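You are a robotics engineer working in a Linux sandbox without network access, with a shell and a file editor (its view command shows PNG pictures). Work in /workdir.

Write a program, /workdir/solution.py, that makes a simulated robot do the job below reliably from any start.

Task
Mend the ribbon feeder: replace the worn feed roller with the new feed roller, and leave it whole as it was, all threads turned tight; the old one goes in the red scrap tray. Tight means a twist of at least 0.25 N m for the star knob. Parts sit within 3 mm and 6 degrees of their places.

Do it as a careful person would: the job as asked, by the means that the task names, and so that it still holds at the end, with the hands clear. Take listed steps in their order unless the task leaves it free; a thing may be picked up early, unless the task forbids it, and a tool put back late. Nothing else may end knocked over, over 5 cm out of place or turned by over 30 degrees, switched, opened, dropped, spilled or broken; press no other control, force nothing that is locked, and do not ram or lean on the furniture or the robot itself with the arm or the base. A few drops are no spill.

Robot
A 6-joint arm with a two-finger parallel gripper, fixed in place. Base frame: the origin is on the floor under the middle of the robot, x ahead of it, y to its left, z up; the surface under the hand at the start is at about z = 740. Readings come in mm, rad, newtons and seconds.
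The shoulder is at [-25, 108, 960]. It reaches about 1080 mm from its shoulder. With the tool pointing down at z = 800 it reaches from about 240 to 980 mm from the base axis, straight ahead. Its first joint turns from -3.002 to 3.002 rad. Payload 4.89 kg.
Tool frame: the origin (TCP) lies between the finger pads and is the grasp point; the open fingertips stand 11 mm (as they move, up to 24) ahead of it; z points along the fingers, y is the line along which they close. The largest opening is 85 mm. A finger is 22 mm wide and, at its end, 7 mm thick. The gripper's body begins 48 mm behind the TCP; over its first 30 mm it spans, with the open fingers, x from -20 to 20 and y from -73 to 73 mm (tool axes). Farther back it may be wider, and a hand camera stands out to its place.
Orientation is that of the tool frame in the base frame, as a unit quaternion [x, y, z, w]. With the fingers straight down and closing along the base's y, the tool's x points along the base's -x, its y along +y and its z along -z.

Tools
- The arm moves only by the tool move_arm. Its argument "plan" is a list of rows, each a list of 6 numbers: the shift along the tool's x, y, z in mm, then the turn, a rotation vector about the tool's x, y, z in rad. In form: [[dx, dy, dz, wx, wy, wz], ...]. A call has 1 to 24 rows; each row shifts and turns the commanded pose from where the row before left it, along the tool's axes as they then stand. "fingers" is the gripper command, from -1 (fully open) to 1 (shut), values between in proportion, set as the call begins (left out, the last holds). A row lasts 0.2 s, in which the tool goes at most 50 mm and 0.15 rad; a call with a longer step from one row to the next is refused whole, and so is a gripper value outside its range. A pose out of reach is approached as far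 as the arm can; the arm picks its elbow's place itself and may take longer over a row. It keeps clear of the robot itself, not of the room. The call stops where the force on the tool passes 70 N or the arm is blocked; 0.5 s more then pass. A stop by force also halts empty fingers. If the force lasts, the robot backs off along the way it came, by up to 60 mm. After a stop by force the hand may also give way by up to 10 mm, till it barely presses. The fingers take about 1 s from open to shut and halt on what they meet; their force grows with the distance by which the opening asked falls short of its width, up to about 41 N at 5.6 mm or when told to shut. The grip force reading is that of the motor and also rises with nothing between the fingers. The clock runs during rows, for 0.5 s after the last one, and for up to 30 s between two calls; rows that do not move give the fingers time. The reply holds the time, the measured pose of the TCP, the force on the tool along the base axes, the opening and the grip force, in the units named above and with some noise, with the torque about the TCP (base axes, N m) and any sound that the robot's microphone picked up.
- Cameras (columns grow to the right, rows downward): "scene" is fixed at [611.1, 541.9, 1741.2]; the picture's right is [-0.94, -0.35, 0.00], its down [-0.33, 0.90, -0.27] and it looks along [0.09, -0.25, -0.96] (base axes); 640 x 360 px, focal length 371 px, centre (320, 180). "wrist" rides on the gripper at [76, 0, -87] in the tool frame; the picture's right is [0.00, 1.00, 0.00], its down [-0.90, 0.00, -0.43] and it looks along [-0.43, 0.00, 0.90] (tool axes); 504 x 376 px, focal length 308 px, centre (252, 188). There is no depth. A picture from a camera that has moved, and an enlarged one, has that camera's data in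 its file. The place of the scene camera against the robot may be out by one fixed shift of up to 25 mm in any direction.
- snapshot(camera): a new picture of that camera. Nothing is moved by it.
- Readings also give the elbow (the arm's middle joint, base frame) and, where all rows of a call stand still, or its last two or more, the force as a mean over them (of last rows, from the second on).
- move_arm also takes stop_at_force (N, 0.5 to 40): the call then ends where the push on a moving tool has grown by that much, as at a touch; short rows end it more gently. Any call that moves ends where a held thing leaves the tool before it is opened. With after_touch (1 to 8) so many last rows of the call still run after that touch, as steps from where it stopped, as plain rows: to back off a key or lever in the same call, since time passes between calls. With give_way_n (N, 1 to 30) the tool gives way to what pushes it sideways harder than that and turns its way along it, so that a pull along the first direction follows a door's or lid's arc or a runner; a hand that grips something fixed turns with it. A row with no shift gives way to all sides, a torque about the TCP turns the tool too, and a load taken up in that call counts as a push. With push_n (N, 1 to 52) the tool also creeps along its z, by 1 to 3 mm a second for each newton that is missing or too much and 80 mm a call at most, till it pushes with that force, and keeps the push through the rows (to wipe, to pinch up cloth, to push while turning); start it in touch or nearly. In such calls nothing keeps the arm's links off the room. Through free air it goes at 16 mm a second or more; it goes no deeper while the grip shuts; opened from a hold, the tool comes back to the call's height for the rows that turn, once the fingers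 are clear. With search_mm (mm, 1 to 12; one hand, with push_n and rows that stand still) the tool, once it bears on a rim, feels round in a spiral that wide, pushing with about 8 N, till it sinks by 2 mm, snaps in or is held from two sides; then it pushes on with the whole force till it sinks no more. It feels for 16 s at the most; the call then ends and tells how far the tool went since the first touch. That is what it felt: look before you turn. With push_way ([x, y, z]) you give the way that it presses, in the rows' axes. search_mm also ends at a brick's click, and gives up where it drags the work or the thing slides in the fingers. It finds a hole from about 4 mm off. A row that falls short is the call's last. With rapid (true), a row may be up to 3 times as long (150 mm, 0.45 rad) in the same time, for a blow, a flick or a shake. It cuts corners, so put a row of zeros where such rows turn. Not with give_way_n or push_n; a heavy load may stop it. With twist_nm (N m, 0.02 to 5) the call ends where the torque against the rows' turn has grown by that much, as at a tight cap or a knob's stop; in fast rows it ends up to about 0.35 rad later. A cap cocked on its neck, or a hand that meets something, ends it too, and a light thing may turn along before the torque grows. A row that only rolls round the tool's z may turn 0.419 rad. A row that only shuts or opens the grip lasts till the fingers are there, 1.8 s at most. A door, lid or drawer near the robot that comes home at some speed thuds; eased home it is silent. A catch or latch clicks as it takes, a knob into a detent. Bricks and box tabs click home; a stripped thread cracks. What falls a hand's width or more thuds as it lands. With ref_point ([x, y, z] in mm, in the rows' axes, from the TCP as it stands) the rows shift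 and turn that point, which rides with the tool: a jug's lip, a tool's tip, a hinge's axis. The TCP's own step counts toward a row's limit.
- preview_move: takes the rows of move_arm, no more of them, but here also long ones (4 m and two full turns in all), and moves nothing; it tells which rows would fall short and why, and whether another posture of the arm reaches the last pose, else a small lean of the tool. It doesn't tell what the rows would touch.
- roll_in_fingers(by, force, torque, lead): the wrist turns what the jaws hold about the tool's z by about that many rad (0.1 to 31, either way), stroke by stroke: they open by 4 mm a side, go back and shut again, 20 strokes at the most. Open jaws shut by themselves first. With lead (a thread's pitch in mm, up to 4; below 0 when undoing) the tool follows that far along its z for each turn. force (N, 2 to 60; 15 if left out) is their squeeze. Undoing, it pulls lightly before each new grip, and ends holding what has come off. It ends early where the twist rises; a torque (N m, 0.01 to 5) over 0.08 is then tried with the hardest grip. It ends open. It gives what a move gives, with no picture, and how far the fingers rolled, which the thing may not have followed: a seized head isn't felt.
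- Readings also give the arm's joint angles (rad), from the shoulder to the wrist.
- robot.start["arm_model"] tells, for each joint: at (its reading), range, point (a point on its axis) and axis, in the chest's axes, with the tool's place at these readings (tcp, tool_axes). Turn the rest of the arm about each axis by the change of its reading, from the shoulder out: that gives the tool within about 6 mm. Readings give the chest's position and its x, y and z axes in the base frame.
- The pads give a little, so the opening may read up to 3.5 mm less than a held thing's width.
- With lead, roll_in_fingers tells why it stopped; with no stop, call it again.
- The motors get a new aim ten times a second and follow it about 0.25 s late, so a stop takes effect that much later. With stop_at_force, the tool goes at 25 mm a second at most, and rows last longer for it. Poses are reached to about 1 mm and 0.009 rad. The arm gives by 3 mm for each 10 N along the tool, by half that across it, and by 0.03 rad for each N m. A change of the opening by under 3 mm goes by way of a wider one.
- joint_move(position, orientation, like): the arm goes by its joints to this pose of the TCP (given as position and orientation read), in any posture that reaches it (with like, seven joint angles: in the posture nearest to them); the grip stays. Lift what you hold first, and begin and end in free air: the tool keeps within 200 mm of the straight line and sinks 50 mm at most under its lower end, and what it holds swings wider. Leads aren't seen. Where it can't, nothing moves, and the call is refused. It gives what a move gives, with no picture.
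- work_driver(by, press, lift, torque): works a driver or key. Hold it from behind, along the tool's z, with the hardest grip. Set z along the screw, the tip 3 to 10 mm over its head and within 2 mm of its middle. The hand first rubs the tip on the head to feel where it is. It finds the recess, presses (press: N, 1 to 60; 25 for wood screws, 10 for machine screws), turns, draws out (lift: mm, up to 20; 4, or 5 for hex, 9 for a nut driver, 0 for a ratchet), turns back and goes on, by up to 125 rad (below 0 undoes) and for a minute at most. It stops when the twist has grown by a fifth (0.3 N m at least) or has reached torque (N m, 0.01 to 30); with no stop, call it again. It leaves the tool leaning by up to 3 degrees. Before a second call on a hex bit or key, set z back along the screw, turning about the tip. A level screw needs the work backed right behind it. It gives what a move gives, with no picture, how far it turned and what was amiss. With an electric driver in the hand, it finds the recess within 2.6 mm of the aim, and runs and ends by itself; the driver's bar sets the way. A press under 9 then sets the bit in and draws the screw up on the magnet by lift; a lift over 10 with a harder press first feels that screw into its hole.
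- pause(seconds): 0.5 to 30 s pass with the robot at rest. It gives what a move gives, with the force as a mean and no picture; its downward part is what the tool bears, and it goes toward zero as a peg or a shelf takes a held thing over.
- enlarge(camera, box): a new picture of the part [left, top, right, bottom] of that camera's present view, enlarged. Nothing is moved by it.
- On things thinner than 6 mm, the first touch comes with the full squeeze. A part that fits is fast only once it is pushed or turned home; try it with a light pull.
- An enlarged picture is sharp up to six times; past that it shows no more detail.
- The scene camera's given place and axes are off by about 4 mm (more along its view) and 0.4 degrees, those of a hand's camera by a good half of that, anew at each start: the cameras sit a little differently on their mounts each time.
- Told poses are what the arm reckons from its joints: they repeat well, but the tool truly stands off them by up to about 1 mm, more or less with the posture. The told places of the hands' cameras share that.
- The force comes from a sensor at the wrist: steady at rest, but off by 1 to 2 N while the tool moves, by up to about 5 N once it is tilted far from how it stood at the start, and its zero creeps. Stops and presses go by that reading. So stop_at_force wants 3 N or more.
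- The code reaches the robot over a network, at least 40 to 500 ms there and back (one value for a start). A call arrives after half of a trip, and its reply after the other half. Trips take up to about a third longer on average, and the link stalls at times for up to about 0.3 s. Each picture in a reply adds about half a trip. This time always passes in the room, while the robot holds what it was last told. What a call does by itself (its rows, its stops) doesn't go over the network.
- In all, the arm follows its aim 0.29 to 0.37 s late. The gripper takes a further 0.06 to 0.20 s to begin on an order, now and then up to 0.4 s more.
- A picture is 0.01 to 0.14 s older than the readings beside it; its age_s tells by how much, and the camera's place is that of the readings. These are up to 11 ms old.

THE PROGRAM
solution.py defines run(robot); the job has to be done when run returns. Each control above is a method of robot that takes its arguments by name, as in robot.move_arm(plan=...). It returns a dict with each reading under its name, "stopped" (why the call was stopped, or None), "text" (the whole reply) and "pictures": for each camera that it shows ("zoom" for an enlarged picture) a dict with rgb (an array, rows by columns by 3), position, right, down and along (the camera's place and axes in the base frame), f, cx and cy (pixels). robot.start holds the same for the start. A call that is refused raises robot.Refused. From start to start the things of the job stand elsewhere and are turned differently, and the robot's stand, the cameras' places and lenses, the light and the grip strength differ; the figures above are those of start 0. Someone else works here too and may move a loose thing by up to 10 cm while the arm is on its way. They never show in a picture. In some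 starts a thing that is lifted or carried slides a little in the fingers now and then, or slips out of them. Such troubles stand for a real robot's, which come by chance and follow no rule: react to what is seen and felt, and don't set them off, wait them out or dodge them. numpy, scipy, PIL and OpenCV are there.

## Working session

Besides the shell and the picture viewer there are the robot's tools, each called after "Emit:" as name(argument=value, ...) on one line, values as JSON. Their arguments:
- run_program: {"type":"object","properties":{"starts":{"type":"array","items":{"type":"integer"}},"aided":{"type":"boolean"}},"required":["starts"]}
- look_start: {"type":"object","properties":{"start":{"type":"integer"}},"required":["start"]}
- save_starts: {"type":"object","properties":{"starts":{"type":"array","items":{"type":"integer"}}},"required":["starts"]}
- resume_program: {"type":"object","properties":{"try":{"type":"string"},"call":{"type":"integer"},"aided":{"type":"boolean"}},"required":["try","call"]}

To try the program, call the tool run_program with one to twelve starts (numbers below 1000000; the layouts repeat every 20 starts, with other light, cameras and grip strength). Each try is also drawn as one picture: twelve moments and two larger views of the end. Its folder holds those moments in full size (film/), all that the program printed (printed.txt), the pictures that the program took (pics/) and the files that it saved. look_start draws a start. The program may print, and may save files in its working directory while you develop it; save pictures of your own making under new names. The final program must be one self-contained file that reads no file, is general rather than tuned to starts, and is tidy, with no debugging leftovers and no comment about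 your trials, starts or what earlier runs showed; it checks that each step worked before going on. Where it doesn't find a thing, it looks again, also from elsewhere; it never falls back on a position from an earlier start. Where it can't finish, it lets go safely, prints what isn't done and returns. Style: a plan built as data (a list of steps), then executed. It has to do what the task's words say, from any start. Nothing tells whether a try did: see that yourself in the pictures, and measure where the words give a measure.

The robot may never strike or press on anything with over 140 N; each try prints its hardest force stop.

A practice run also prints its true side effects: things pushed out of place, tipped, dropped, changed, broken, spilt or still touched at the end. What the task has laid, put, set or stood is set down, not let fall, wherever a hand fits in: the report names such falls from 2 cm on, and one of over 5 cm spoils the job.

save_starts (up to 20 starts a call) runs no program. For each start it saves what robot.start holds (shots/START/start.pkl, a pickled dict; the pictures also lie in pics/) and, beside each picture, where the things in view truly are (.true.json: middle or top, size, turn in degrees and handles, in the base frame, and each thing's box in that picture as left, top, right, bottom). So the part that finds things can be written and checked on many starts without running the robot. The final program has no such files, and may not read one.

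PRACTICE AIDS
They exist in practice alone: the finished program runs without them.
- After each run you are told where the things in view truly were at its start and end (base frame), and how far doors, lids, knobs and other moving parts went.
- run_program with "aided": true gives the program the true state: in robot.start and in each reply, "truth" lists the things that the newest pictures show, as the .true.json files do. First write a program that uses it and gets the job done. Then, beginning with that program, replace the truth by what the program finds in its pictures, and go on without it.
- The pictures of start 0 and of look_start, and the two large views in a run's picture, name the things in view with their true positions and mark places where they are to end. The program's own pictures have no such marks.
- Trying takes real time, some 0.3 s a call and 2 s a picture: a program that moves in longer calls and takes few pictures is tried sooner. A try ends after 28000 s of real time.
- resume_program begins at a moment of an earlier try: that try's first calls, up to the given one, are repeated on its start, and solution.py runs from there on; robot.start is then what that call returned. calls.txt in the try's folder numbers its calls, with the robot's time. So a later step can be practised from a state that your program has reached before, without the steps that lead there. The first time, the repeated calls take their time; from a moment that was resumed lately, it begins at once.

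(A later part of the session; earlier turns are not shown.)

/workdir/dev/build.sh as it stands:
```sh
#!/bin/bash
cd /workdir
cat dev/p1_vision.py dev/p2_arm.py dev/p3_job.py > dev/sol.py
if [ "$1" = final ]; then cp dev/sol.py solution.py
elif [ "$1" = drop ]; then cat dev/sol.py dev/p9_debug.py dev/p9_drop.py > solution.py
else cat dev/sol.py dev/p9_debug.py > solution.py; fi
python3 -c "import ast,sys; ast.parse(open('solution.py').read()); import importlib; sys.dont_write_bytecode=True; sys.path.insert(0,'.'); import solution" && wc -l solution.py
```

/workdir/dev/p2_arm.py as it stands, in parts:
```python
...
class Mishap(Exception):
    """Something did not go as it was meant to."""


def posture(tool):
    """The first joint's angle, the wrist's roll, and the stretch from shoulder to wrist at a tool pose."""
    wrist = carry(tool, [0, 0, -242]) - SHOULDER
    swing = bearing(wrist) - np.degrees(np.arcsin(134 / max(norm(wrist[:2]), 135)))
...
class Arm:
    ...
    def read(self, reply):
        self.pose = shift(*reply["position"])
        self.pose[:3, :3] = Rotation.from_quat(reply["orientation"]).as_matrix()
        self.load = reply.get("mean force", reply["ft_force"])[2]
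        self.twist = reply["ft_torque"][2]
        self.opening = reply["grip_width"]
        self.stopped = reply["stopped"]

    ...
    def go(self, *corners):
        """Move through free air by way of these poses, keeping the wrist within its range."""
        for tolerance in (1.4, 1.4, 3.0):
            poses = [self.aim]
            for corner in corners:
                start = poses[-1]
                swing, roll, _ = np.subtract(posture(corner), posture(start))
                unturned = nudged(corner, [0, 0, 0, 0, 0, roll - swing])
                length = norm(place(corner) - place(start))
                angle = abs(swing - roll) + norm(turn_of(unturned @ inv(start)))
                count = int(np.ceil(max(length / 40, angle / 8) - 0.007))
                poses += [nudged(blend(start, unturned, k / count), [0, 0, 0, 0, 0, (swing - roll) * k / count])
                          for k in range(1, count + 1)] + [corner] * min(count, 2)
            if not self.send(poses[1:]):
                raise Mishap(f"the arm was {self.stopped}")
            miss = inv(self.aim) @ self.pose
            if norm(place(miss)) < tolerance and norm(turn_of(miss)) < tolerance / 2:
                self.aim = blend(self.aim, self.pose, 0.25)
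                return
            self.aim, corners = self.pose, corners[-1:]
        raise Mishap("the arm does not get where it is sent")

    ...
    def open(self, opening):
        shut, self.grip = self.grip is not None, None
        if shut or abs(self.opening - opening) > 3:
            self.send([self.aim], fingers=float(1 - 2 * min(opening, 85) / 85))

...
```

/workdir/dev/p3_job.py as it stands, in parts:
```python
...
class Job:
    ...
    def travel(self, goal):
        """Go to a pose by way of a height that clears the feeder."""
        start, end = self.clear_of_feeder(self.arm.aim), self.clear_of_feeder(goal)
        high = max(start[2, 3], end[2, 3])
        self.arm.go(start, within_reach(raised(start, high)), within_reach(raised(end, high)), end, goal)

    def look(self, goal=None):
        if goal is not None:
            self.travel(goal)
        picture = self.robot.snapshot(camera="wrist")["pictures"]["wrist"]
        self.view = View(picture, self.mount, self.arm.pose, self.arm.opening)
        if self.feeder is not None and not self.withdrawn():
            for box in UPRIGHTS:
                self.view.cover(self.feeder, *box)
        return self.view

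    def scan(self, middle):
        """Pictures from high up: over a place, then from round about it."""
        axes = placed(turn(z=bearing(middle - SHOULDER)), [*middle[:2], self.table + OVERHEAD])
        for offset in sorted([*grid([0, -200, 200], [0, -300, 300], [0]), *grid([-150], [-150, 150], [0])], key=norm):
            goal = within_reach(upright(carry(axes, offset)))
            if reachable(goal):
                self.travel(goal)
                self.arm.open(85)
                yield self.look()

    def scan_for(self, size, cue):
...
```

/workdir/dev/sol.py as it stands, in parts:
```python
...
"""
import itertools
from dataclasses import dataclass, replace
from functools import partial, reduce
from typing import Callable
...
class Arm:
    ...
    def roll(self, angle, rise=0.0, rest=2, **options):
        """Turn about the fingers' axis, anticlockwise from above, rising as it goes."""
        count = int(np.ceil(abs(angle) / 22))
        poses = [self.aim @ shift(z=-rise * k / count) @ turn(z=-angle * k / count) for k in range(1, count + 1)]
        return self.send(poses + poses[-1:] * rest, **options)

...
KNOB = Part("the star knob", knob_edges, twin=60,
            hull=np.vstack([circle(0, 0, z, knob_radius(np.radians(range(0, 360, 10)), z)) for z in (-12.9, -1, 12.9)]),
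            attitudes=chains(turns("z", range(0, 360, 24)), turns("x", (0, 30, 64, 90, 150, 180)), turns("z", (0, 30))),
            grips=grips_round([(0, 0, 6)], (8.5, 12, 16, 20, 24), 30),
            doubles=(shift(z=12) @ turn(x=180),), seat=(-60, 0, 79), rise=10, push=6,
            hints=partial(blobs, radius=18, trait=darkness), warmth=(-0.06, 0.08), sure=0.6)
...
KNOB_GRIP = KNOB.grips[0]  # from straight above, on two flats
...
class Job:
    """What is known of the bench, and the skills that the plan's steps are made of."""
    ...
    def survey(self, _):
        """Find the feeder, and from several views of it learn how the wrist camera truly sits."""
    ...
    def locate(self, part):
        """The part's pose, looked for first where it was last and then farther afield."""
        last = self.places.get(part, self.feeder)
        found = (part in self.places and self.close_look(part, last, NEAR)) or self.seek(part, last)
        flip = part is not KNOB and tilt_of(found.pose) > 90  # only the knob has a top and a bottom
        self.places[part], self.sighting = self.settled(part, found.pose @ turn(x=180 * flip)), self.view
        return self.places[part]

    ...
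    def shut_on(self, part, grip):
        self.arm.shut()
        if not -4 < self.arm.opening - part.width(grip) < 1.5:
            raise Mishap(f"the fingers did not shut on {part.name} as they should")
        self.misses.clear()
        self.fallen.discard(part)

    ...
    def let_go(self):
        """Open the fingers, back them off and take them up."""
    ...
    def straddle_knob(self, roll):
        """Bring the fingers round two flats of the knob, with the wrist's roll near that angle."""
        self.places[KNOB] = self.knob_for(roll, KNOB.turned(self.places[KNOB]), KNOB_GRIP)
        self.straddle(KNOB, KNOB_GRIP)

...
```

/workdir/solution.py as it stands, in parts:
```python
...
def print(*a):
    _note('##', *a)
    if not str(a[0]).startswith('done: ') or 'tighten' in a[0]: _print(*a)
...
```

```bash
cd /workdir && for n in $(grep -n "slipped out" runs/029_start16/trace.txt | cut -d: -f1); do sed -n "$((n-13)),$((n))p" runs/029_start16/trace.txt | cut -c1-150; echo; done
```

```text
  fit roller 0.77 [692.2 279.3 777.2] y144.9 t90.1 moved [-0.1  0.  -0.5]
  fit roller 0.77 [692.2 279.3 777.2] y144.9 t90.1 moved [-0.1 -0.  -0. ]
92 t 511.9 3 {'stop_at_force': 6} [699.5, 282.3, 788.8] y-114.7 t34.4 j137 F [1.1, 1.2, -0.1] T 0.1 w 64.0  
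93 PIC 37 wrist
  fit roller 0.74 [692.4 279.5 777.5] y145.1 t90.1 moved [0.1 0.2 0.3]
  fit roller 0.74 [691.6 278.9 777.2] y146.0 t90.6 moved [-0.7 -0.6 -0.3]
94 t 513.9 1 {'fingers': 1.0} [699.4, 282.5, 788.6] y-114.7 t34.7 j137 F [1.22, 1.25, -0.15] T 0.08 w 49.9  
## put the worn roller in the scrap tray: the worn roller sits askew in the fingers
> set_down
> easiest
  easiest [577.6 503.7 761.8] y150.0 t10.0 strain 1.5 tooltilt 50
> lift
95 t 516.4 4 {'stop_at_force': 12} [699.3, 282.7, 827.6] y-114.8 t34.7 j137 F [1.0, 1.0, -0.4] T 0.09 w 0.0 stopped in row 3: the held thing left the 
## put the worn roller in the scrap tray: the part slipped out of the fingers

117 t 561.9 3 {'stop_at_force': 6} [692.6, 285.6, 789.5] y-123.7 t30.1 j146 F [0.9, 1.1, -0.3] T 0.07 w 64.0  
118 PIC 45 wrist
  fit roller 0.78 [687.  280.7 776.9] y142.6 t90.0 moved [ 0.2  0.  -0.2]
  fit roller 0.78 [687.  280.7 776.9] y142.6 t90.0 moved [ 0.  0. -0.]
119 t 563.9 1 {'fingers': 1.0} [698.2, 282.8, 791.1] y-124.2 t30.2 j146 F [14.83, -4.8, 0.33] T -0.3 w 49.9  
## put the worn roller in the scrap tray: the worn roller sits askew in the fingers
> set_down
> easiest
  easiest [577.6 503.7 762. ] y165.0 t10.4 strain 1.4 tooltilt 50
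> lift
120 t 565.1 5 {'stop_at_force': 12} [698.2, 282.8, 791.4] y-124.1 t30.3 j146 F [3.3, 0.3, -2.2] T 0.04 w 49.9 stopped in row 1: the force on the tool 
121 t 566.2 2  [703.3, 280.2, 791.1] y-124.1 t30.3 j146 F [0.7, 1.2, -1.1] T 0.08 w 49.9  
122 t 570.8 4 {'stop_at_force': 12} [703.8, 279.9, 869.9] y-124.0 t30.3 j146 F [1.1, 0.7, -0.8] T 0.03 w 0.0 stopped in row 4: the held thing left the
## put the worn roller in the scrap tray: the part slipped out of the fingers

145 PIC 53 wrist
  fit roller 0.82 [671.9 294.4 776.6] y142.2 t90.3 moved [-0.2  0.5 -0.8]
  fit roller 0.82 [671.9 294.4 776.6] y142.1 t90.6 moved [ 0. -0. -0.]
146 t 621.1 3 {'stop_at_force': 6} [670.8, 301.3, 788.9] y-136.1 t31.0 j159 F [0.4, -0.9, -0.6] T 0.04 w 64.0  
147 PIC 54 wrist
  fit roller 0.88 [671.9 294.5 777. ] y142.3 t90.3 moved [0.1 0.1 0.4]
148 t 623.3 1 {'fingers': 1.0} [670.7, 301.4, 788.6] y-136.1 t31.2 j159 F [0.54, -0.89, -0.8] T 0.02 w 49.9  
## put the worn roller in the scrap tray: the worn roller sits askew in the fingers
> set_down
> easiest
  easiest [499.6 464.6 765.2] y-120.0 t19.8 strain 0.7 tooltilt 50
> lift
149 t 627.7 4 {'stop_at_force': 12} [670.9, 301.3, 867.8] y-135.9 t31.1 j159 F [0.1, -0.9, -1.1] T 0.04 w 0.0 stopped in row 4: the held thing left th
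## put the worn roller in the scrap tray: the part slipped out of the fingers

234 t 803.0 19  [528.6, 411.5, 875.8] y89.9 t0.3 j-61 F [0.93, 0.0, -0.72] T 0.02 w 44.9  
235 t 807.4 5 {'stop_at_force': 6} [528.9, 412.2, 782.7] y89.9 t0.3 j-61 F [0.4, -0.2, -0.1] T 0.01 w 44.9  
236 PIC 83 wrist
  fit bridge_edges 0.89 [529.  411.7 746.7] y89.7 t0.3 moved [ 0.3  0.  -0.1]
237 t 808.8 1 {'stop_at_force': 6} [529.3, 412.4, 767.1] y89.9 t0.3 j-61 F [0.8, -0.5, -0.2] T 0.01 w 44.9  
238 PIC 84 wrist
  fit bridge_edges 0.95 [529.  411.5 746.5] y89.7 t0.4 moved [-0.  -0.2 -0.3]
239 t 810.3 1 {'fingers': 1.0} [529.3, 412.2, 767.2] y89.8 t0.2 j-61 F [0.61, -0.22, -0.15] T 0.04 w 29.9  
> easiest
  easiest [729.8 269.6 800.8] y90.0 t0.0 strain 3.4 tooltilt 0
> thread_on
> lift
240 t 814.5 5 {'stop_at_force': 12} [529.3, 412.3, 857.7] y89.8 t0.3 j-61 F [0.9, -0.1, -0.6] T 0.0 w 0.0  
## put the bridge back on its pins: the part slipped out of the fingers

326 PIC 110 wrist
  fit knob_edges 0.86 [606.  240.4 753. ] y-105.1 t0.1 moved [ 0.5  0.1 -0.7]
327 t 1006.5 2 {'stop_at_force': 6} [605.9, 240.4, 768.2] y15.1 t0.1 j-4 F [0.6, -0.4, 0.0] T 0.02 w 49.9  
328 PIC 111 wrist
  fit knob_edges 0.90 [605.5 240.3 753.5] y-105.1 t0.1 moved [-0.5 -0.1 -0.2]
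329 t 1008.1 1 {'fingers': 1.0} [605.8, 240.4, 768.4] y15.1 t0.1 j-4 F [0.72, -0.47, -0.11] T 0.02 w 33.7  
> start_thread
> lift
330 t 1012.4 5 {'stop_at_force': 12} [606.0, 240.2, 858.1] y15.1 t0.1 j-4 F [0.4, -0.3, -0.9] T 0.0 w 33.7  
> thread_on
> lift
331 t 1013.3 1 {'stop_at_force': 12} [606.0, 240.2, 857.9] y15.1 t0.1 j-4 F [0.47, -0.43, -0.88] T 0.0 w 33.7  
332 t 1016.3 16  [698.0, 218.3, 859.5] y96.3 t0.2 j-89 F [1.0, -0.5, -0.2] T 0.0 w 0.0 stopped in row 12: the held thing left the tool; the commanded 
## screw the star knob back on: the part slipped out of the fingers
```

```bash
cd /workdir && python3 - <<'E'
def sub(path,a,b):
    s=open(path).read(); assert s.count(a)==1,(a,s.count(a)); open(path,'w').write(s.replace(a,b))
sub('dev/p1_vision.py','import itertools\n','import itertools\nfrom contextlib import suppress\n')
sub('dev/p2_arm.py','''    """Something did not go as it was meant to."""
''','''    """Something did not go as it was meant to."""


class OutOfReach(Mishap):
    """The arm came to rest short of its goal without meeting anything."""
''')
sub('dev/p2_arm.py','raise Mishap("the arm does not get where it is sent")','raise OutOfReach("the arm does not get where it is sent")')
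p='dev/p3_job.py'
sub(p,'''    def look(self, goal=None):
        if goal is not None:
            self.travel(goal)
''','''    def look(self, goal=None):
        """A wrist picture from here, or from as near to a goal as the arm gets."""
        if goal is not None:
            with suppress(OutOfReach):
                self.travel(goal)
''')
sub(p,'''                self.travel(goal)
                self.arm.open(85)
                yield self.look()
''','''                self.arm.open(85)
                yield self.look(goal)
''')
E
dev/build.sh; awk 'length>120' dev/sol.py
```

```text
1343 solution.py
```

Emit:
resume_program(try="025_start4", call=67, aided=true)

```text
start 4: the program ran to its end; ended at 634 s after 243 calls; force stops 0; side effects: none; picture: runs/031_start4/film.png
truly, at the start (base frame, mm): new feed roller middle [660.0, 62.0, 757.0], turned 25.0 degrees; roller bridge middle [630.0, 270.0, 800.0], turned -90.0 degrees; star knob middle [630.0, 210.0, 819.0], turned -90.0 degrees; worn feed roller middle [630.0, 287.0, 773.0], turned -90.0 degrees; red scrap tray top [600.0, 555.0, 744.0], turned -90.0 degrees
truly, at the end (base frame, mm): new feed roller middle [630.0, 287.0, 773.0], turned 121.0 degrees; roller bridge middle [630.0, 270.0, 800.0], turned -90.0 degrees; star knob middle [630.0, 210.0, 819.0], turned 157.0 degrees; worn feed roller middle [600.0, 557.0, 761.0], turned -90.0 degrees; red scrap tray top [600.0, 555.0, 744.0], turned -90.0 degrees; leaflet middle [990.0, 342.0, 873.0], turned -77.0 degrees
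screw the star knob back on: the star knob sits askew in the fingers
done: tighten the star knob
```

```bash
cd /workdir && dev/build.sh final && grep -c "truth\|pickle\|open(" solution.py; grep -n "truth\|pickle\|[^.]open(" solution.py; python3 -m pyflakes solution.py 2>&1 | head; md5sum solution.py
```

```text
1276 solution.py
4
617:    def open(self, opening):
python3.13: No module named pyflakes
aa2f83766476abdf6ff0c39852bc5c8e  solution.py
```

Emit:
run_program(starts=[100,101,102,103,104,105,106,107,108,109,110,111])

```text
start 100: the program ran to its end; ended at 589 s after 268 calls; force stops 0; side effects: none; picture: runs/032_start100/film.png
truly, at the start (base frame, mm): new feed roller middle [700.0, 85.0, 757.0], turned 159.0 degrees; roller bridge middle [780.0, 270.0, 800.0], turned -90.0 degrees; star knob middle [780.0, 210.0, 819.0], turned -90.0 degrees; worn feed roller middle [780.0, 287.0, 773.0], turned -90.0 degrees; red scrap tray top [750.0, 555.0, 744.0], turned -90.0 degrees
truly, at the end (base frame, mm): new feed roller middle [780.0, 287.0, 773.0], turned -111.0 degrees; roller bridge middle [781.0, 270.0, 800.0], turned -90.0 degrees; star knob middle [780.0, 210.0, 819.0], turned -147.0 degrees; worn feed roller middle [751.0, 555.0, 761.0], turned -90.0 degrees; red scrap tray top [750.0, 555.0, 744.0], turned -90.0 degrees; leaflet middle [1109.0, 187.0, 873.0], turned -98.0 degrees
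done: find the feeder
done: unscrew the star knob and set it aside
done: lift off the bridge and set it aside
done: put the worn roller in the scrap tray
done: put the new roller on the shaft
done: put the bridge back on its pins
done: screw the star knob back on
done: tighten the star knob

start 101: the program ran to its end; ended at 604 s after 257 calls; force stops 0; side effects: none; picture: runs/032_start101/film.png
truly, at the start (base frame, mm): new feed roller middle [718.0, 149.0, 757.0], turned -37.0 degrees; roller bridge middle [680.0, 320.0, 800.0], turned -90.0 degrees; star knob middle [680.0, 260.0, 819.0], turned -90.0 degrees; worn feed roller middle [680.0, 337.0, 773.0], turned -90.0 degrees; red scrap tray top [650.0, 605.0, 744.0], turned -90.0 degrees
truly, at the end (base frame, mm): new feed roller middle [680.0, 336.0, 773.0], turned -78.0 degrees; roller bridge middle [681.0, 320.0, 800.0], turned -90.0 degrees; star knob middle [680.0, 260.0, 819.0], turned -138.0 degrees; worn feed roller middle [649.0, 605.0, 761.0], turned -90.0 degrees; red scrap tray top [650.0, 605.0, 744.0], turned -90.0 degrees
done: find the feeder
done: unscrew the star knob and set it aside
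done: lift off the bridge and set it aside
done: put the worn roller in the scrap tray
done: put the new roller on the shaft
done: put the bridge back on its pins
done: screw the star knob back on
done: tighten the star knob

start 102: the program ran to its end; ended at 652 s after 310 calls; force stops 0; side effects: none; picture: runs/032_start102/film.png
truly, at the start (base frame, mm): new feed roller middle [548.0, 89.0, 757.0], turned -91.0 degrees; roller bridge middle [630.0, 270.0, 800.0], turned -90.0 degrees; star knob middle [630.0, 210.0, 819.0], turned -90.0 degrees; worn feed roller middle [630.0, 287.0, 773.0], turned -90.0 degrees; red scrap tray top [600.0, 555.0, 744.0], turned -90.0 degrees
truly, at the end (base frame, mm): new feed roller middle [630.0, 287.0, 773.0], turned 5.0 degrees; roller bridge middle [630.0, 271.0, 800.0], turned -90.0 degrees; star knob middle [630.0, 210.0, 819.0], turned -21.0 degrees; worn feed roller middle [598.0, 555.0, 761.0], turned -90.0 degrees; red scrap tray top [600.0, 555.0, 744.0], turned -90.0 degrees; leaflet middle [931.0, 296.0, 873.0], turned -85.0 degrees
done: find the feeder
unscrew the star knob and set it aside: the part slipped out of the fingers
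done: unscrew the star knob and set it aside
done: lift off the bridge and set it aside
done: put the worn roller in the scrap tray
done: put the new roller on the shaft
done: put the bridge back on its pins
screw the star knob back on: the star knob sits askew in the fingers
screw the star knob back on: the star knob sits askew in the fingers
done: screw the star knob back on
done: tighten the star knob

start 103: the program ran to its end; ended at 491 s after 255 calls; force stops 0; side effects: none; picture: runs/032_start103/film.png
truly, at the start (base frame, mm): new feed roller middle [747.0, 176.0, 757.0], turned -179.0 degrees; roller bridge middle [730.0, 370.0, 800.0], turned -90.0 degrees; star knob middle [730.0, 310.0, 819.0], turned -90.0 degrees; worn feed roller middle [730.0, 387.0, 773.0], turned -90.0 degrees; red scrap tray top [700.0, 655.0, 744.0], turned -90.0 degrees
truly, at the end (base frame, mm): new feed roller middle [730.0, 387.0, 773.0], turned -89.0 degrees; roller bridge middle [730.0, 370.0, 800.0], turned -90.0 degrees; star knob middle [730.0, 310.0, 819.0], turned -134.0 degrees; worn feed roller middle [700.0, 636.0, 761.0], turned -90.0 degrees; red scrap tray top [700.0, 655.0, 744.0], turned -90.0 degrees
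done: find the feeder
done: unscrew the star knob and set it aside
done: lift off the bridge and set it aside
done: put the worn roller in the scrap tray
done: put the new roller on the shaft
done: put the bridge back on its pins
done: screw the star knob back on
done: tighten the star knob

start 104: the program ran to its end; ended at 491 s after 253 calls; force stops 0; side effects: none; picture: runs/032_start104/film.png
truly, at the start (base frame, mm): new feed roller middle [660.0, 62.0, 757.0], turned 25.0 degrees; roller bridge middle [630.0, 270.0, 800.0], turned -90.0 degrees; star knob middle [630.0, 210.0, 819.0], turned -90.0 degrees; worn feed roller middle [630.0, 287.0, 773.0], turned -90.0 degrees; red scrap tray top [600.0, 555.0, 744.0], turned -90.0 degrees
truly, at the end (base frame, mm): new feed roller middle [630.0, 287.0, 773.0], turned 126.0 degrees; roller bridge middle [630.0, 271.0, 800.0], turned -90.0 degrees; star knob middle [630.0, 210.0, 819.0], turned -139.0 degrees; worn feed roller middle [600.0, 555.0, 761.0], turned -90.0 degrees; red scrap tray top [600.0, 555.0, 744.0], turned -90.0 degrees; leaflet middle [990.0, 342.0, 873.0], turned -77.0 degrees
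done: find the feeder
done: unscrew the star knob and set it aside
done: lift off the bridge and set it aside
done: put the worn roller in the scrap tray
done: put the new roller on the shaft
done: put the bridge back on its pins
done: screw the star knob back on
done: tighten the star knob

start 105: the program ran to its end; ended at 547 s after 263 calls; force stops 0; side effects: none; picture: runs/032_start105/film.png
truly, at the start (base frame, mm): new feed roller middle [750.0, 77.0, 757.0], turned -85.0 degrees; roller bridge middle [680.0, 370.0, 800.0], turned -90.0 degrees; star knob middle [680.0, 310.0, 819.0], turned -90.0 degrees; worn feed roller middle [680.0, 387.0, 773.0], turned -90.0 degrees; red scrap tray top [650.0, 655.0, 744.0], turned -90.0 degrees
truly, at the end (base frame, mm): new feed roller middle [679.0, 387.0, 773.0], turned -2.0 degrees; roller bridge middle [680.0, 370.0, 800.0], turned -90.0 degrees; star knob middle [680.0, 310.0, 819.0], turned -135.0 degrees; worn feed roller middle [650.0, 657.0, 761.0], turned -90.0 degrees; red scrap tray top [650.0, 655.0, 744.0], turned -90.0 degrees; leaflet middle [923.0, 533.0, 873.0], turned -91.0 degrees
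done: find the feeder
done: unscrew the star knob and set it aside
done: lift off the bridge and set it aside
done: put the worn roller in the scrap tray
done: put the new roller on the shaft
done: put the bridge back on its pins
done: screw the star knob back on
done: tighten the star knob

start 106: the program ran to its end; ended at 513 s after 256 calls; force stops 0; side effects: none; picture: runs/032_start106/film.png
truly, at the start (base frame, mm): new feed roller middle [649.0, 95.0, 757.0], turned -108.0 degrees; roller bridge middle [730.0, 270.0, 800.0], turned -90.0 degrees; star knob middle [730.0, 210.0, 819.0], turned -90.0 degrees; worn feed roller middle [730.0, 287.0, 773.0], turned -90.0 degrees; red scrap tray top [700.0, 555.0, 744.0], turned -90.0 degrees
truly, at the end (base frame, mm): new feed roller middle [730.0, 287.0, 773.0], turned -31.0 degrees; roller bridge middle [730.0, 270.0, 800.0], turned -90.0 degrees; star knob middle [730.0, 210.0, 819.0], turned -142.0 degrees; worn feed roller middle [700.0, 556.0, 761.0], turned -90.0 degrees; red scrap tray top [700.0, 555.0, 744.0], turned -90.0 degrees
done: find the feeder
done: unscrew the star knob and set it aside
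done: lift off the bridge and set it aside
done: put the worn roller in the scrap tray
done: put the new roller on the shaft
done: put the bridge back on its pins
done: screw the star knob back on
done: tighten the star knob

start 107: the program ran to its end; ended at 557 s after 263 calls; force stops 0; side effects: none; picture: runs/032_start107/film.png
truly, at the start (base frame, mm): new feed roller middle [587.0, 29.0, 757.0], turned 20.0 degrees; roller bridge middle [630.0, 270.0, 800.0], turned -90.0 degrees; star knob middle [630.0, 210.0, 819.0], turned -90.0 degrees; worn feed roller middle [630.0, 287.0, 773.0], turned -90.0 degrees; red scrap tray top [600.0, 555.0, 744.0], turned -90.0 degrees
truly, at the end (base frame, mm): new feed roller middle [630.0, 287.0, 773.0], turned 122.0 degrees; roller bridge middle [630.0, 270.0, 800.0], turned -90.0 degrees; star knob middle [630.0, 210.0, 819.0], turned -138.0 degrees; worn feed roller middle [600.0, 554.0, 761.0], turned -90.0 degrees; red scrap tray top [600.0, 555.0, 744.0], turned -90.0 degrees; leaflet middle [938.0, 279.0, 873.0], turned -88.0 degrees
done: find the feeder
done: unscrew the star knob and set it aside
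done: lift off the bridge and set it aside
done: put the worn roller in the scrap tray
done: put the new roller on the shaft
done: put the bridge back on its pins
done: screw the star knob back on
done: tighten the star knob

start 108: the program ran to its end; ended at 522 s after 272 calls; force stops 0; side effects: none; picture: runs/032_start108/film.png
truly, at the start (base frame, mm): new feed roller middle [477.0, 222.0, 757.0], turned -132.0 degrees; roller bridge middle [680.0, 320.0, 800.0], turned -90.0 degrees; star knob middle [680.0, 260.0, 819.0], turned -90.0 degrees; worn feed roller middle [680.0, 337.0, 773.0], turned -90.0 degrees; red scrap tray top [650.0, 605.0, 744.0], turned -90.0 degrees
truly, at the end (base frame, mm): new feed roller middle [680.0, 337.0, 773.0], turned -41.0 degrees; roller bridge middle [680.0, 321.0, 800.0], turned -90.0 degrees; star knob middle [680.0, 260.0, 819.0], turned -140.0 degrees; worn feed roller middle [650.0, 606.0, 761.0], turned -90.0 degrees; red scrap tray top [650.0, 605.0, 744.0], turned -90.0 degrees; leaflet middle [1008.0, 355.0, 873.0], turned -78.0 degrees
done: find the feeder
done: unscrew the star knob and set it aside
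done: lift off the bridge and set it aside
done: put the worn roller in the scrap tray
put the new roller on the shaft: the new roller is no longer where it was
done: put the new roller on the shaft
done: put the bridge back on its pins
done: screw the star knob back on
done: tighten the star knob

start 109: the program ran to its end; ended at 544 s after 255 calls; force stops 0; side effects: none; picture: runs/032_start109/film.png
truly, at the start (base frame, mm): new feed roller middle [821.0, 440.0, 757.0], turned 21.0 degrees; roller bridge middle [680.0, 370.0, 800.0], turned -90.0 degrees; star knob middle [680.0, 310.0, 819.0], turned -90.0 degrees; worn feed roller middle [680.0, 387.0, 773.0], turned -90.0 degrees; red scrap tray top [650.0, 655.0, 744.0], turned -90.0 degrees
truly, at the end (base frame, mm): new feed roller middle [680.0, 387.0, 773.0], turned 69.0 degrees; roller bridge middle [681.0, 371.0, 800.0], turned -90.0 degrees; star knob middle [680.0, 310.0, 819.0], turned -133.0 degrees; worn feed roller middle [651.0, 655.0, 761.0], turned -86.0 degrees; red scrap tray top [650.0, 655.0, 744.0], turned -90.0 degrees; leaflet middle [989.0, 369.0, 873.0], turned -83.0 degrees
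done: find the feeder
done: unscrew the star knob and set it aside
done: lift off the bridge and set it aside
done: put the worn roller in the scrap tray
done: put the new roller on the shaft
done: put the bridge back on its pins
done: screw the star knob back on
done: tighten the star knob

start 110: the program ran to its end; ended at 549 s after 273 calls; force stops 0; side effects: none; picture: runs/032_start110/film.png
truly, at the start (base frame, mm): new feed roller middle [540.0, 117.0, 757.0], turned 0.0 degrees; roller bridge middle [580.0, 270.0, 800.0], turned -90.0 degrees; star knob middle [580.0, 210.0, 819.0], turned -90.0 degrees; worn feed roller middle [580.0, 287.0, 773.0], turned -90.0 degrees; red scrap tray top [550.0, 555.0, 744.0], turned -90.0 degrees; scrap tray middle [550.0, 555.0, 755.0], turned -90.0 degrees
truly, at the end (base frame, mm): new feed roller middle [580.0, 286.0, 773.0], turned -18.0 degrees; roller bridge middle [580.0, 270.0, 800.0], turned -90.0 degrees; star knob middle [580.0, 210.0, 819.0], turned -80.0 degrees; worn feed roller middle [550.0, 556.0, 761.0], turned -89.0 degrees; red scrap tray top [550.0, 555.0, 744.0], turned -90.0 degrees; leaflet middle [888.0, 408.0, 873.0], turned -81.0 degrees
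done: find the feeder
done: unscrew the star knob and set it aside
done: lift off the bridge and set it aside
done: put the worn roller in the scrap tray
done: put the new roller on the shaft
done: put the bridge back on its pins
screw the star knob back on: the star knob is no longer where it was
done: screw the star knob back on
done: tighten the star knob

start 111: the program ran to its end; ended at 541 s after 259 calls; force stops 0; side effects: none; picture: runs/032_start111/film.png
truly, at the start (base frame, mm): new feed roller middle [709.0, -41.0, 757.0], turned -153.0 degrees; roller bridge middle [780.0, 270.0, 800.0], turned -90.0 degrees; star knob middle [780.0, 210.0, 819.0], turned -90.0 degrees; worn feed roller middle [780.0, 287.0, 773.0], turned -90.0 degrees; red scrap tray top [750.0, 555.0, 744.0], turned -90.0 degrees
truly, at the end (base frame, mm): new feed roller middle [780.0, 286.0, 773.0], turned 134.0 degrees; roller bridge middle [780.0, 271.0, 800.0], turned -90.0 degrees; star knob middle [780.0, 210.0, 819.0], turned -147.0 degrees; worn feed roller middle [751.0, 555.0, 761.0], turned -90.0 degrees; red scrap tray top [750.0, 555.0, 744.0], turned -90.0 degrees; leaflet middle [1116.0, 272.0, 873.0], turned -72.0 degrees
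done: find the feeder
done: unscrew the star knob and set it aside
done: lift off the bridge and set it aside
done: put the worn roller in the scrap tray
done: put the new roller on the shaft
done: put the bridge back on its pins
done: screw the star knob back on
done: tighten the star knob
```

View /workdir/runs/032_start102/film.png

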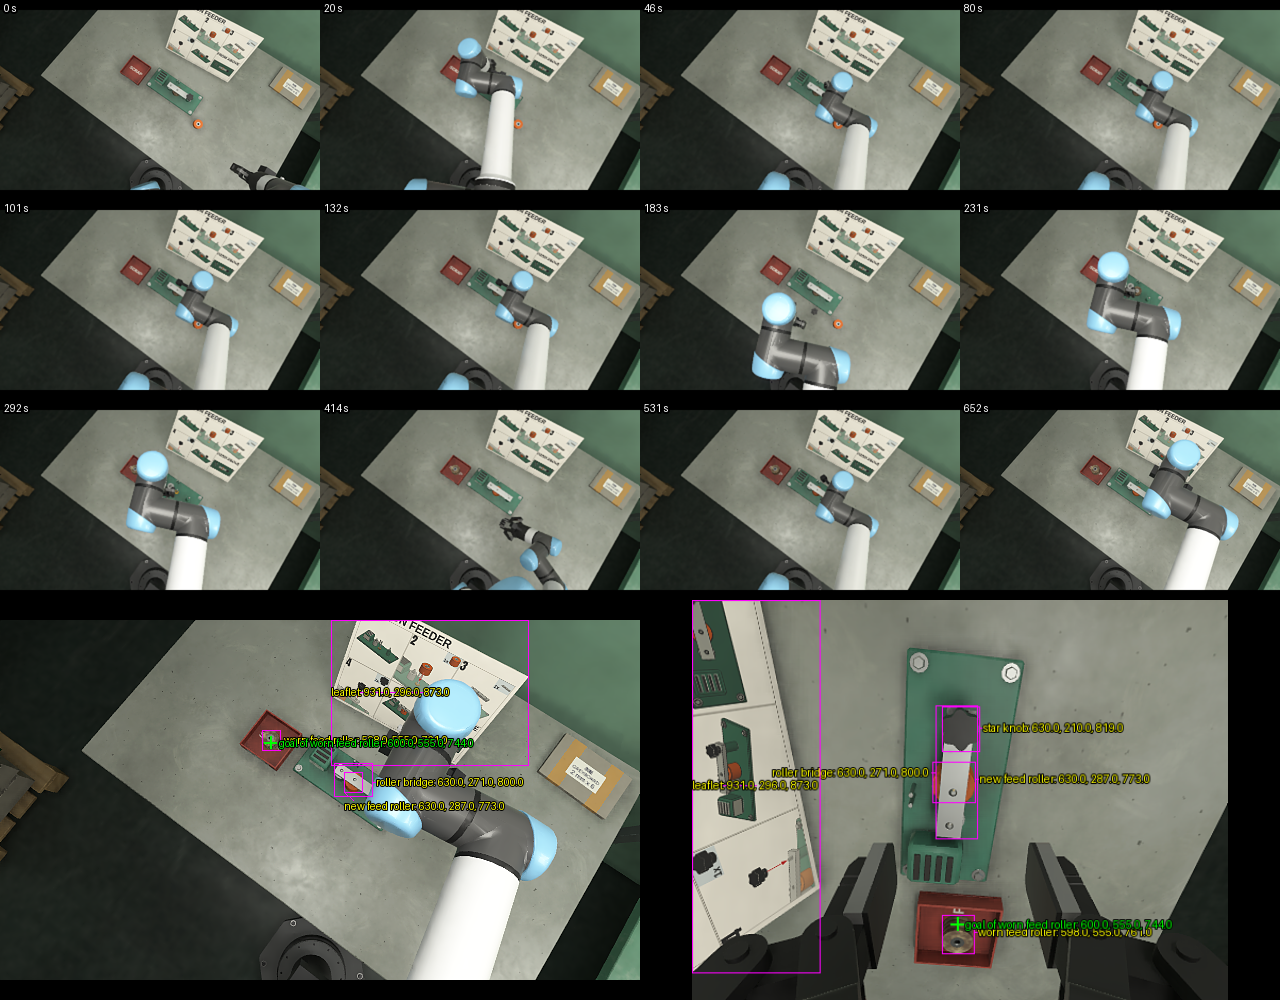

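```bash
cd /workdir && cp solution.py dev/final_v1.py && tail -3 runs/032_start102/calls.txt runs/032_start109/calls.txt runs/032_start100/calls.txt; grep -il "crack\|thud" runs/032_*/calls.txt runs/032_*/printed.txt runs/02[2-9]*/trace.txt | head -20; grep -ho "\[('[a-z_]*', .*" runs/022*/trace.txt runs/029*/trace.txt| sort | uniq -c | sort -rn | head
cat dev/sol.py > solution.py; cat >> solution.py <<'E'

def run(robot):
    job = Job(robot); job.survey(None); job.locate(KNOB)
    job.straddle_knob(0)
    slack = job.arm.twist; job.shut_on(KNOB, KNOB_GRIP); out = []
    for k in range(14):
        job.arm.roll(2, rest=0); out.append(round(job.arm.twist - slack, 2))
    print('undoing in 2 degree steps, twist:', out)
    job.let_go()
E
```

```text
runs/022_start36/trace.txt
runs/023_start14/trace.txt
runs/023_start19/trace.txt
runs/024_start17/trace.txt
runs/024_start19/trace.txt
runs/024_start7/trace.txt
runs/025_start10/trace.txt
runs/025_start16/trace.txt
runs/025_start6/trace.txt
runs/025_start8/trace.txt
      1 [('heard', 'thud')]tail: option used in invalid context -- 3
```

Emit:
resume_program(try="032_start102", call=310)

```text
start 102: the program ran to its end; ended at 704 s after 38 calls; force stops 0; side effects: none; picture: runs/033_start102/film.png
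truly, at the start (base frame, mm): new feed roller middle [548.0, 89.0, 757.0], turned -91.0 degrees; roller bridge middle [630.0, 270.0, 800.0], turned -90.0 degrees; star knob middle [630.0, 210.0, 819.0], turned -90.0 degrees; worn feed roller middle [630.0, 287.0, 773.0], turned -90.0 degrees; red scrap tray top [600.0, 555.0, 744.0], turned -90.0 degrees
truly, at the end (base frame, mm): new feed roller middle [630.0, 287.0, 773.0], turned 5.0 degrees; roller bridge middle [630.0, 271.0, 800.0], turned -90.0 degrees; star knob middle [630.0, 210.0, 819.0], turned 7.0 degrees; worn feed roller middle [598.0, 555.0, 761.0], turned -90.0 degrees; red scrap tray top [600.0, 555.0, 744.0], turned -90.0 degrees; leaflet middle [931.0, 296.0, 873.0], turned -85.0 degrees; scrap tray middle [600.0, 555.0, 755.0], turned -90.0 degrees
undoing in 2 degree steps, twist: [-0.56, -0.57, -0.34, -0.51, -0.49, -0.11, -0.14, -0.35, -0.28, -0.14, -0.23, -0.18, 0.04, -0.1]
```

Emit:
resume_program(try="032_start109", call=255)

```text
start 109: the program ran to its end; ended at 604 s after 38 calls; force stops 0; side effects: none; picture: runs/034_start109/film.png
truly, at the start (base frame, mm): new feed roller middle [821.0, 440.0, 757.0], turned 21.0 degrees; roller bridge middle [680.0, 370.0, 800.0], turned -90.0 degrees; star knob middle [680.0, 310.0, 819.0], turned -90.0 degrees; worn feed roller middle [680.0, 387.0, 773.0], turned -90.0 degrees; red scrap tray top [650.0, 655.0, 744.0], turned -90.0 degrees
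truly, at the end (base frame, mm): new feed roller middle [680.0, 387.0, 773.0], turned 69.0 degrees; roller bridge middle [680.0, 371.0, 800.0], turned -90.0 degrees; star knob middle [680.0, 310.0, 819.0], turned -106.0 degrees; worn feed roller middle [651.0, 655.0, 761.0], turned -86.0 degrees; red scrap tray top [650.0, 655.0, 744.0], turned -90.0 degrees; leaflet middle [989.0, 369.0, 873.0], turned -83.0 degrees; scrap tray middle [650.0, 655.0, 755.0], turned -90.0 degrees
undoing in 2 degree steps, twist: [-0.62, -0.49, -0.54, -0.48, -0.29, -0.31, -0.2, -0.09, -0.12, -0.13, -0.01, -0.07, -0.1, -0.09]
```

```bash
cd /workdir && dev/build.sh final && md5sum solution.py
```

```text
1276 solution.py
aa2f83766476abdf6ff0c39852bc5c8e  solution.py
```

Emit:
run_program(starts=[112,113,114,115,116,117,118,119,1220,1221,1222,1223])

```text
start 112: the program ran to its end; ended at 519 s after 260 calls; force stops 0; side effects: none; picture: runs/035_start112/film.png
truly, at the start (base frame, mm): new feed roller middle [683.0, 145.0, 757.0], turned 65.0 degrees; roller bridge middle [730.0, 320.0, 800.0], turned -90.0 degrees; star knob middle [730.0, 260.0, 819.0], turned -90.0 degrees; worn feed roller middle [730.0, 337.0, 773.0], turned -90.0 degrees; red scrap tray top [700.0, 605.0, 744.0], turned -90.0 degrees; scrap tray middle [700.0, 605.0, 755.0], turned -90.0 degrees
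truly, at the end (base frame, mm): new feed roller middle [730.0, 337.0, 773.0], turned 89.0 degrees; roller bridge middle [730.0, 320.0, 800.0], turned -90.0 degrees; star knob middle [730.0, 260.0, 819.0], turned -137.0 degrees; worn feed roller middle [702.0, 607.0, 761.0], turned -90.0 degrees; red scrap tray top [700.0, 605.0, 744.0], turned -90.0 degrees; leaflet middle [1051.0, 327.0, 873.0], turned -78.0 degrees
done: find the feeder
done: unscrew the star knob and set it aside
done: lift off the bridge and set it aside
done: put the worn roller in the scrap tray
done: put the new roller on the shaft
done: put the bridge back on its pins
done: screw the star knob back on
done: tighten the star knob

start 113: the program ran to its end; ended at 510 s after 265 calls; force stops 0; side effects: none; picture: runs/035_start113/film.png
truly, at the start (base frame, mm): new feed roller middle [620.0, 389.0, 757.0], turned 117.0 degrees; roller bridge middle [730.0, 370.0, 800.0], turned -90.0 degrees; star knob middle [730.0, 310.0, 819.0], turned -90.0 degrees; worn feed roller middle [730.0, 387.0, 773.0], turned -90.0 degrees; red scrap tray top [700.0, 655.0, 744.0], turned -90.0 degrees
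truly, at the end (base frame, mm): new feed roller middle [730.0, 387.0, 773.0], turned -165.0 degrees; roller bridge middle [730.0, 370.0, 800.0], turned -90.0 degrees; star knob middle [730.0, 310.0, 819.0], turned -135.0 degrees; worn feed roller middle [701.0, 636.0, 761.0], turned -90.0 degrees; red scrap tray top [700.0, 655.0, 744.0], turned -90.0 degrees; leaflet middle [994.0, 521.0, 873.0], turned -84.0 degrees
done: find the feeder
done: unscrew the star knob and set it aside
done: lift off the bridge and set it aside
done: put the worn roller in the scrap tray
done: put the new roller on the shaft
done: put the bridge back on its pins
done: screw the star knob back on
done: tighten the star knob

start 114: the program ran to its end; ended at 672 s after 294 calls; force stops 0; side effects: none; picture: runs/035_start114/film.png
truly, at the start (base frame, mm): new feed roller middle [585.0, 34.0, 757.0], turned -28.0 degrees; roller bridge middle [730.0, 220.0, 800.0], turned -90.0 degrees; star knob middle [730.0, 160.0, 819.0], turned -90.0 degrees; worn feed roller middle [730.0, 237.0, 773.0], turned -90.0 degrees; red scrap tray top [700.0, 505.0, 744.0], turned -90.0 degrees
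truly, at the end (base frame, mm): new feed roller middle [730.0, 236.0, 773.0], turned 62.0 degrees; roller bridge middle [730.0, 220.0, 800.0], turned -90.0 degrees; star knob middle [730.0, 160.0, 819.0], turned -147.0 degrees; worn feed roller middle [700.0, 505.0, 761.0], turned -109.0 degrees; red scrap tray top [700.0, 505.0, 744.0], turned -90.0 degrees; leaflet middle [984.0, 185.0, 873.0], turned -70.0 degrees
done: find the feeder
done: unscrew the star knob and set it aside
done: lift off the bridge and set it aside
put the worn roller in the scrap tray: the part slipped out of the fingers
done: put the worn roller in the scrap tray
done: put the new roller on the shaft
put the bridge back on its pins: the bridge is no longer where it was
done: put the bridge back on its pins
done: screw the star knob back on
done: tighten the star knob

start 115: the program ran to its end; ended at 510 s after 261 calls; force stops 0; side effects: none; picture: runs/035_start115/film.png
truly, at the start (base frame, mm): new feed roller middle [596.0, -89.0, 757.0], turned -57.0 degrees; roller bridge middle [630.0, 220.0, 800.0], turned -90.0 degrees; star knob middle [630.0, 160.0, 819.0], turned -90.0 degrees; worn feed roller middle [630.0, 237.0, 773.0], turned -90.0 degrees; red scrap tray top [600.0, 505.0, 744.0], turned -90.0 degrees
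truly, at the end (base frame, mm): new feed roller middle [630.0, 236.0, 773.0], turned 39.0 degrees; roller bridge middle [631.0, 220.0, 800.0], turned -90.0 degrees; star knob middle [630.0, 160.0, 819.0], turned -145.0 degrees; worn feed roller middle [600.0, 506.0, 761.0], turned -90.0 degrees; red scrap tray top [600.0, 505.0, 744.0], turned -90.0 degrees; leaflet middle [914.0, 390.0, 873.0], turned -85.0 degrees
done: find the feeder
done: unscrew the star knob and set it aside
lift off the bridge and set it aside: the part slipped out of the fingers
done: lift off the bridge and set it aside
done: put the worn roller in the scrap tray
done: put the new roller on the shaft
done: put the bridge back on its pins
done: screw the star knob back on
done: tighten the star knob

start 116: the program ran to its end; ended at 526 s after 273 calls; force stops 0; side effects: none; picture: runs/035_start116/film.png
truly, at the start (base frame, mm): new feed roller middle [612.0, 64.0, 757.0], turned -33.0 degrees; roller bridge middle [730.0, 270.0, 800.0], turned -90.0 degrees; star knob middle [730.0, 210.0, 819.0], turned -90.0 degrees; worn feed roller middle [730.0, 287.0, 773.0], turned -90.0 degrees; red scrap tray top [700.0, 555.0, 744.0], turned -90.0 degrees
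truly, at the end (base frame, mm): new feed roller middle [730.0, 287.0, 773.0], turned 51.0 degrees; roller bridge middle [731.0, 270.0, 800.0], turned -90.0 degrees; star knob middle [730.0, 210.0, 819.0], turned -144.0 degrees; worn feed roller middle [701.0, 555.0, 761.0], turned -90.0 degrees; red scrap tray top [700.0, 555.0, 744.0], turned -90.0 degrees; leaflet middle [1063.0, 293.0, 873.0], turned -100.0 degrees
done: find the feeder
done: unscrew the star knob and set it aside
done: lift off the bridge and set it aside
done: put the worn roller in the scrap tray
put the new roller on the shaft: the new roller is no longer where it was
done: put the new roller on the shaft
done: put the bridge back on its pins
done: screw the star knob back on
done: tighten the star knob

start 117: the program ran to its end; ended at 643 s after 278 calls; force stops 0; side effects: none; picture: runs/035_start117/film.png
truly, at the start (base frame, mm): new feed roller middle [721.0, 70.0, 757.0], turned -21.0 degrees; roller bridge middle [780.0, 320.0, 800.0], turned -90.0 degrees; star knob middle [780.0, 260.0, 819.0], turned -90.0 degrees; worn feed roller middle [780.0, 337.0, 773.0], turned -90.0 degrees; red scrap tray top [750.0, 605.0, 744.0], turned -90.0 degrees
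truly, at the end (base frame, mm): new feed roller middle [780.0, 337.0, 773.0], turned 75.0 degrees; roller bridge middle [780.0, 320.0, 800.0], turned -90.0 degrees; star knob middle [780.0, 260.0, 819.0], turned 162.0 degrees; worn feed roller middle [750.0, 586.0, 761.0], turned -90.0 degrees; red scrap tray top [750.0, 605.0, 744.0], turned -90.0 degrees; leaflet middle [1116.0, 232.0, 873.0], turned -74.0 degrees
done: find the feeder
done: unscrew the star knob and set it aside
done: lift off the bridge and set it aside
done: put the worn roller in the scrap tray
done: put the new roller on the shaft
done: put the bridge back on its pins
screw the star knob back on: the star knob is no longer where it was
done: screw the star knob back on
done: tighten the star knob

start 118: the program ran to its end; ended at 500 s after 254 calls; force stops 0; side effects: none; picture: runs/035_start118/film.png
truly, at the start (base frame, mm): new feed roller middle [617.0, 91.0, 757.0], turned -44.0 degrees; roller bridge middle [630.0, 270.0, 800.0], turned -90.0 degrees; star knob middle [630.0, 210.0, 819.0], turned -90.0 degrees; worn feed roller middle [630.0, 287.0, 773.0], turned -90.0 degrees; red scrap tray top [600.0, 555.0, 744.0], turned -90.0 degrees; scrap tray middle [600.0, 555.0, 755.0], turned -90.0 degrees
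truly, at the end (base frame, mm): new feed roller middle [630.0, 287.0, 773.0], turned 34.0 degrees; roller bridge middle [630.0, 270.0, 800.0], turned -90.0 degrees; star knob middle [630.0, 210.0, 819.0], turned -140.0 degrees; worn feed roller middle [599.0, 555.0, 761.0], turned -90.0 degrees; red scrap tray top [600.0, 555.0, 744.0], turned -90.0 degrees; leaflet middle [903.0, 312.0, 873.0], turned -75.0 degrees
done: find the feeder
done: unscrew the star knob and set it aside
done: lift off the bridge and set it aside
done: put the worn roller in the scrap tray
done: put the new roller on the shaft
done: put the bridge back on its pins
done: screw the star knob back on
done: tighten the star knob

start 119: the program ran to its end; ended at 520 s after 260 calls; force stops 0; side effects: none; picture: runs/035_start119/film.png
truly, at the start (base frame, mm): new feed roller middle [533.0, -465.0, 757.0], turned -153.0 degrees; roller bridge middle [630.0, -430.0, 800.0], turned -90.0 degrees; star knob middle [630.0, -490.0, 819.0], turned -90.0 degrees; worn feed roller middle [630.0, -413.0, 773.0], turned -90.0 degrees; red scrap tray top [600.0, -145.0, 744.0], turned -90.0 degrees
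truly, at the end (base frame, mm): new feed roller middle [631.0, -413.0, 773.0], turned -81.0 degrees; roller bridge middle [630.0, -429.0, 800.0], turned -90.0 degrees; star knob middle [630.0, -490.0, 819.0], turned -138.0 degrees; worn feed roller middle [601.0, -145.0, 761.0], turned -90.0 degrees; red scrap tray top [600.0, -145.0, 744.0], turned -90.0 degrees; leaflet middle [907.0, -477.0, 873.0], turned -92.0 degrees
done: find the feeder
done: unscrew the star knob and set it aside
done: lift off the bridge and set it aside
done: put the worn roller in the scrap tray
done: put the new roller on the shaft
done: put the bridge back on its pins
done: screw the star knob back on
done: tighten the star knob

start 1220: the program ran to its end; ended at 534 s after 256 calls; force stops 0; side effects: none; picture: runs/035_start1220/film.png
truly, at the start (base frame, mm): new feed roller middle [700.0, 85.0, 757.0], turned 159.0 degrees; roller bridge middle [780.0, 270.0, 800.0], turned -90.0 degrees; star knob middle [780.0, 210.0, 819.0], turned -90.0 degrees; worn feed roller middle [780.0, 287.0, 773.0], turned -90.0 degrees; red scrap tray top [750.0, 555.0, 744.0], turned -90.0 degrees
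truly, at the end (base frame, mm): new feed roller middle [780.0, 287.0, 773.0], turned -111.0 degrees; roller bridge middle [780.0, 270.0, 800.0], turned -90.0 degrees; star knob middle [780.0, 210.0, 819.0], turned -143.0 degrees; worn feed roller middle [750.0, 557.0, 761.0], turned -90.0 degrees; red scrap tray top [750.0, 555.0, 744.0], turned -90.0 degrees; leaflet middle [1109.0, 187.0, 873.0], turned -98.0 degrees
done: find the feeder
done: unscrew the star knob and set it aside
done: lift off the bridge and set it aside
done: put the worn roller in the scrap tray
done: put the new roller on the shaft
done: put the bridge back on its pins
done: screw the star knob back on
done: tighten the star knob

start 1221: the program ran to its end; ended at 507 s after 255 calls; force stops 0; side effects: none; picture: runs/035_start1221/film.png
truly, at the start (base frame, mm): new feed roller middle [718.0, 149.0, 757.0], turned -37.0 degrees; roller bridge middle [680.0, 320.0, 800.0], turned -90.0 degrees; star knob middle [680.0, 260.0, 819.0], turned -90.0 degrees; worn feed roller middle [680.0, 337.0, 773.0], turned -90.0 degrees; red scrap tray top [650.0, 605.0, 744.0], turned -90.0 degrees
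truly, at the end (base frame, mm): new feed roller middle [680.0, 336.0, 773.0], turned -78.0 degrees; roller bridge middle [680.0, 321.0, 800.0], turned -90.0 degrees; star knob middle [680.0, 260.0, 819.0], turned -139.0 degrees; worn feed roller middle [650.0, 605.0, 761.0], turned -90.0 degrees; red scrap tray top [650.0, 605.0, 744.0], turned -90.0 degrees
done: find the feeder
done: unscrew the star knob and set it aside
done: lift off the bridge and set it aside
done: put the worn roller in the scrap tray
done: put the new roller on the shaft
done: put the bridge back on its pins
done: screw the star knob back on
done: tighten the star knob

start 1222: the program ran to its end; ended at 538 s after 257 calls; force stops 0; side effects: none; picture: runs/035_start1222/film.png
truly, at the start (base frame, mm): new feed roller middle [548.0, 89.0, 757.0], turned -91.0 degrees; roller bridge middle [630.0, 270.0, 800.0], turned -90.0 degrees; star knob middle [630.0, 210.0, 819.0], turned -90.0 degrees; worn feed roller middle [630.0, 287.0, 773.0], turned -90.0 degrees; red scrap tray top [600.0, 555.0, 744.0], turned -90.0 degrees; leaflet middle [931.0, 296.0, 873.0], turned -85.0 degrees
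truly, at the end (base frame, mm): new feed roller middle [630.0, 287.0, 773.0], turned -7.0 degrees; roller bridge middle [630.0, 271.0, 800.0], turned -90.0 degrees; star knob middle [630.0, 210.0, 819.0], turned -144.0 degrees; worn feed roller middle [600.0, 555.0, 761.0], turned -90.0 degrees; red scrap tray top [600.0, 555.0, 744.0], turned -90.0 degrees; leaflet middle [931.0, 296.0, 873.0], turned -85.0 degrees
done: find the feeder
done: unscrew the star knob and set it aside
done: lift off the bridge and set it aside
done: put the worn roller in the scrap tray
done: put the new roller on the shaft
done: put the bridge back on its pins
done: screw the star knob back on
done: tighten the star knob

start 1223: the program ran to its end; ended at 484 s after 255 calls; force stops 0; side effects: none; picture: runs/035_start1223/film.png
truly, at the start (base frame, mm): new feed roller middle [747.0, 176.0, 757.0], turned -179.0 degrees; roller bridge middle [730.0, 370.0, 800.0], turned -90.0 degrees; star knob middle [730.0, 310.0, 819.0], turned -90.0 degrees; worn feed roller middle [730.0, 387.0, 773.0], turned -90.0 degrees; red scrap tray top [700.0, 655.0, 744.0], turned -90.0 degrees
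truly, at the end (base frame, mm): new feed roller middle [730.0, 387.0, 773.0], turned -108.0 degrees; roller bridge middle [730.0, 370.0, 800.0], turned -90.0 degrees; star knob middle [730.0, 310.0, 819.0], turned -131.0 degrees; worn feed roller middle [701.0, 637.0, 761.0], turned -90.0 degrees; red scrap tray top [700.0, 655.0, 744.0], turned -90.0 degrees
done: find the feeder
done: unscrew the star knob and set it aside
done: lift off the bridge and set it aside
done: put the worn roller in the scrap tray
done: put the new roller on the shaft
done: put the bridge back on its pins
done: screw the star knob back on
done: tighten the star knob
```

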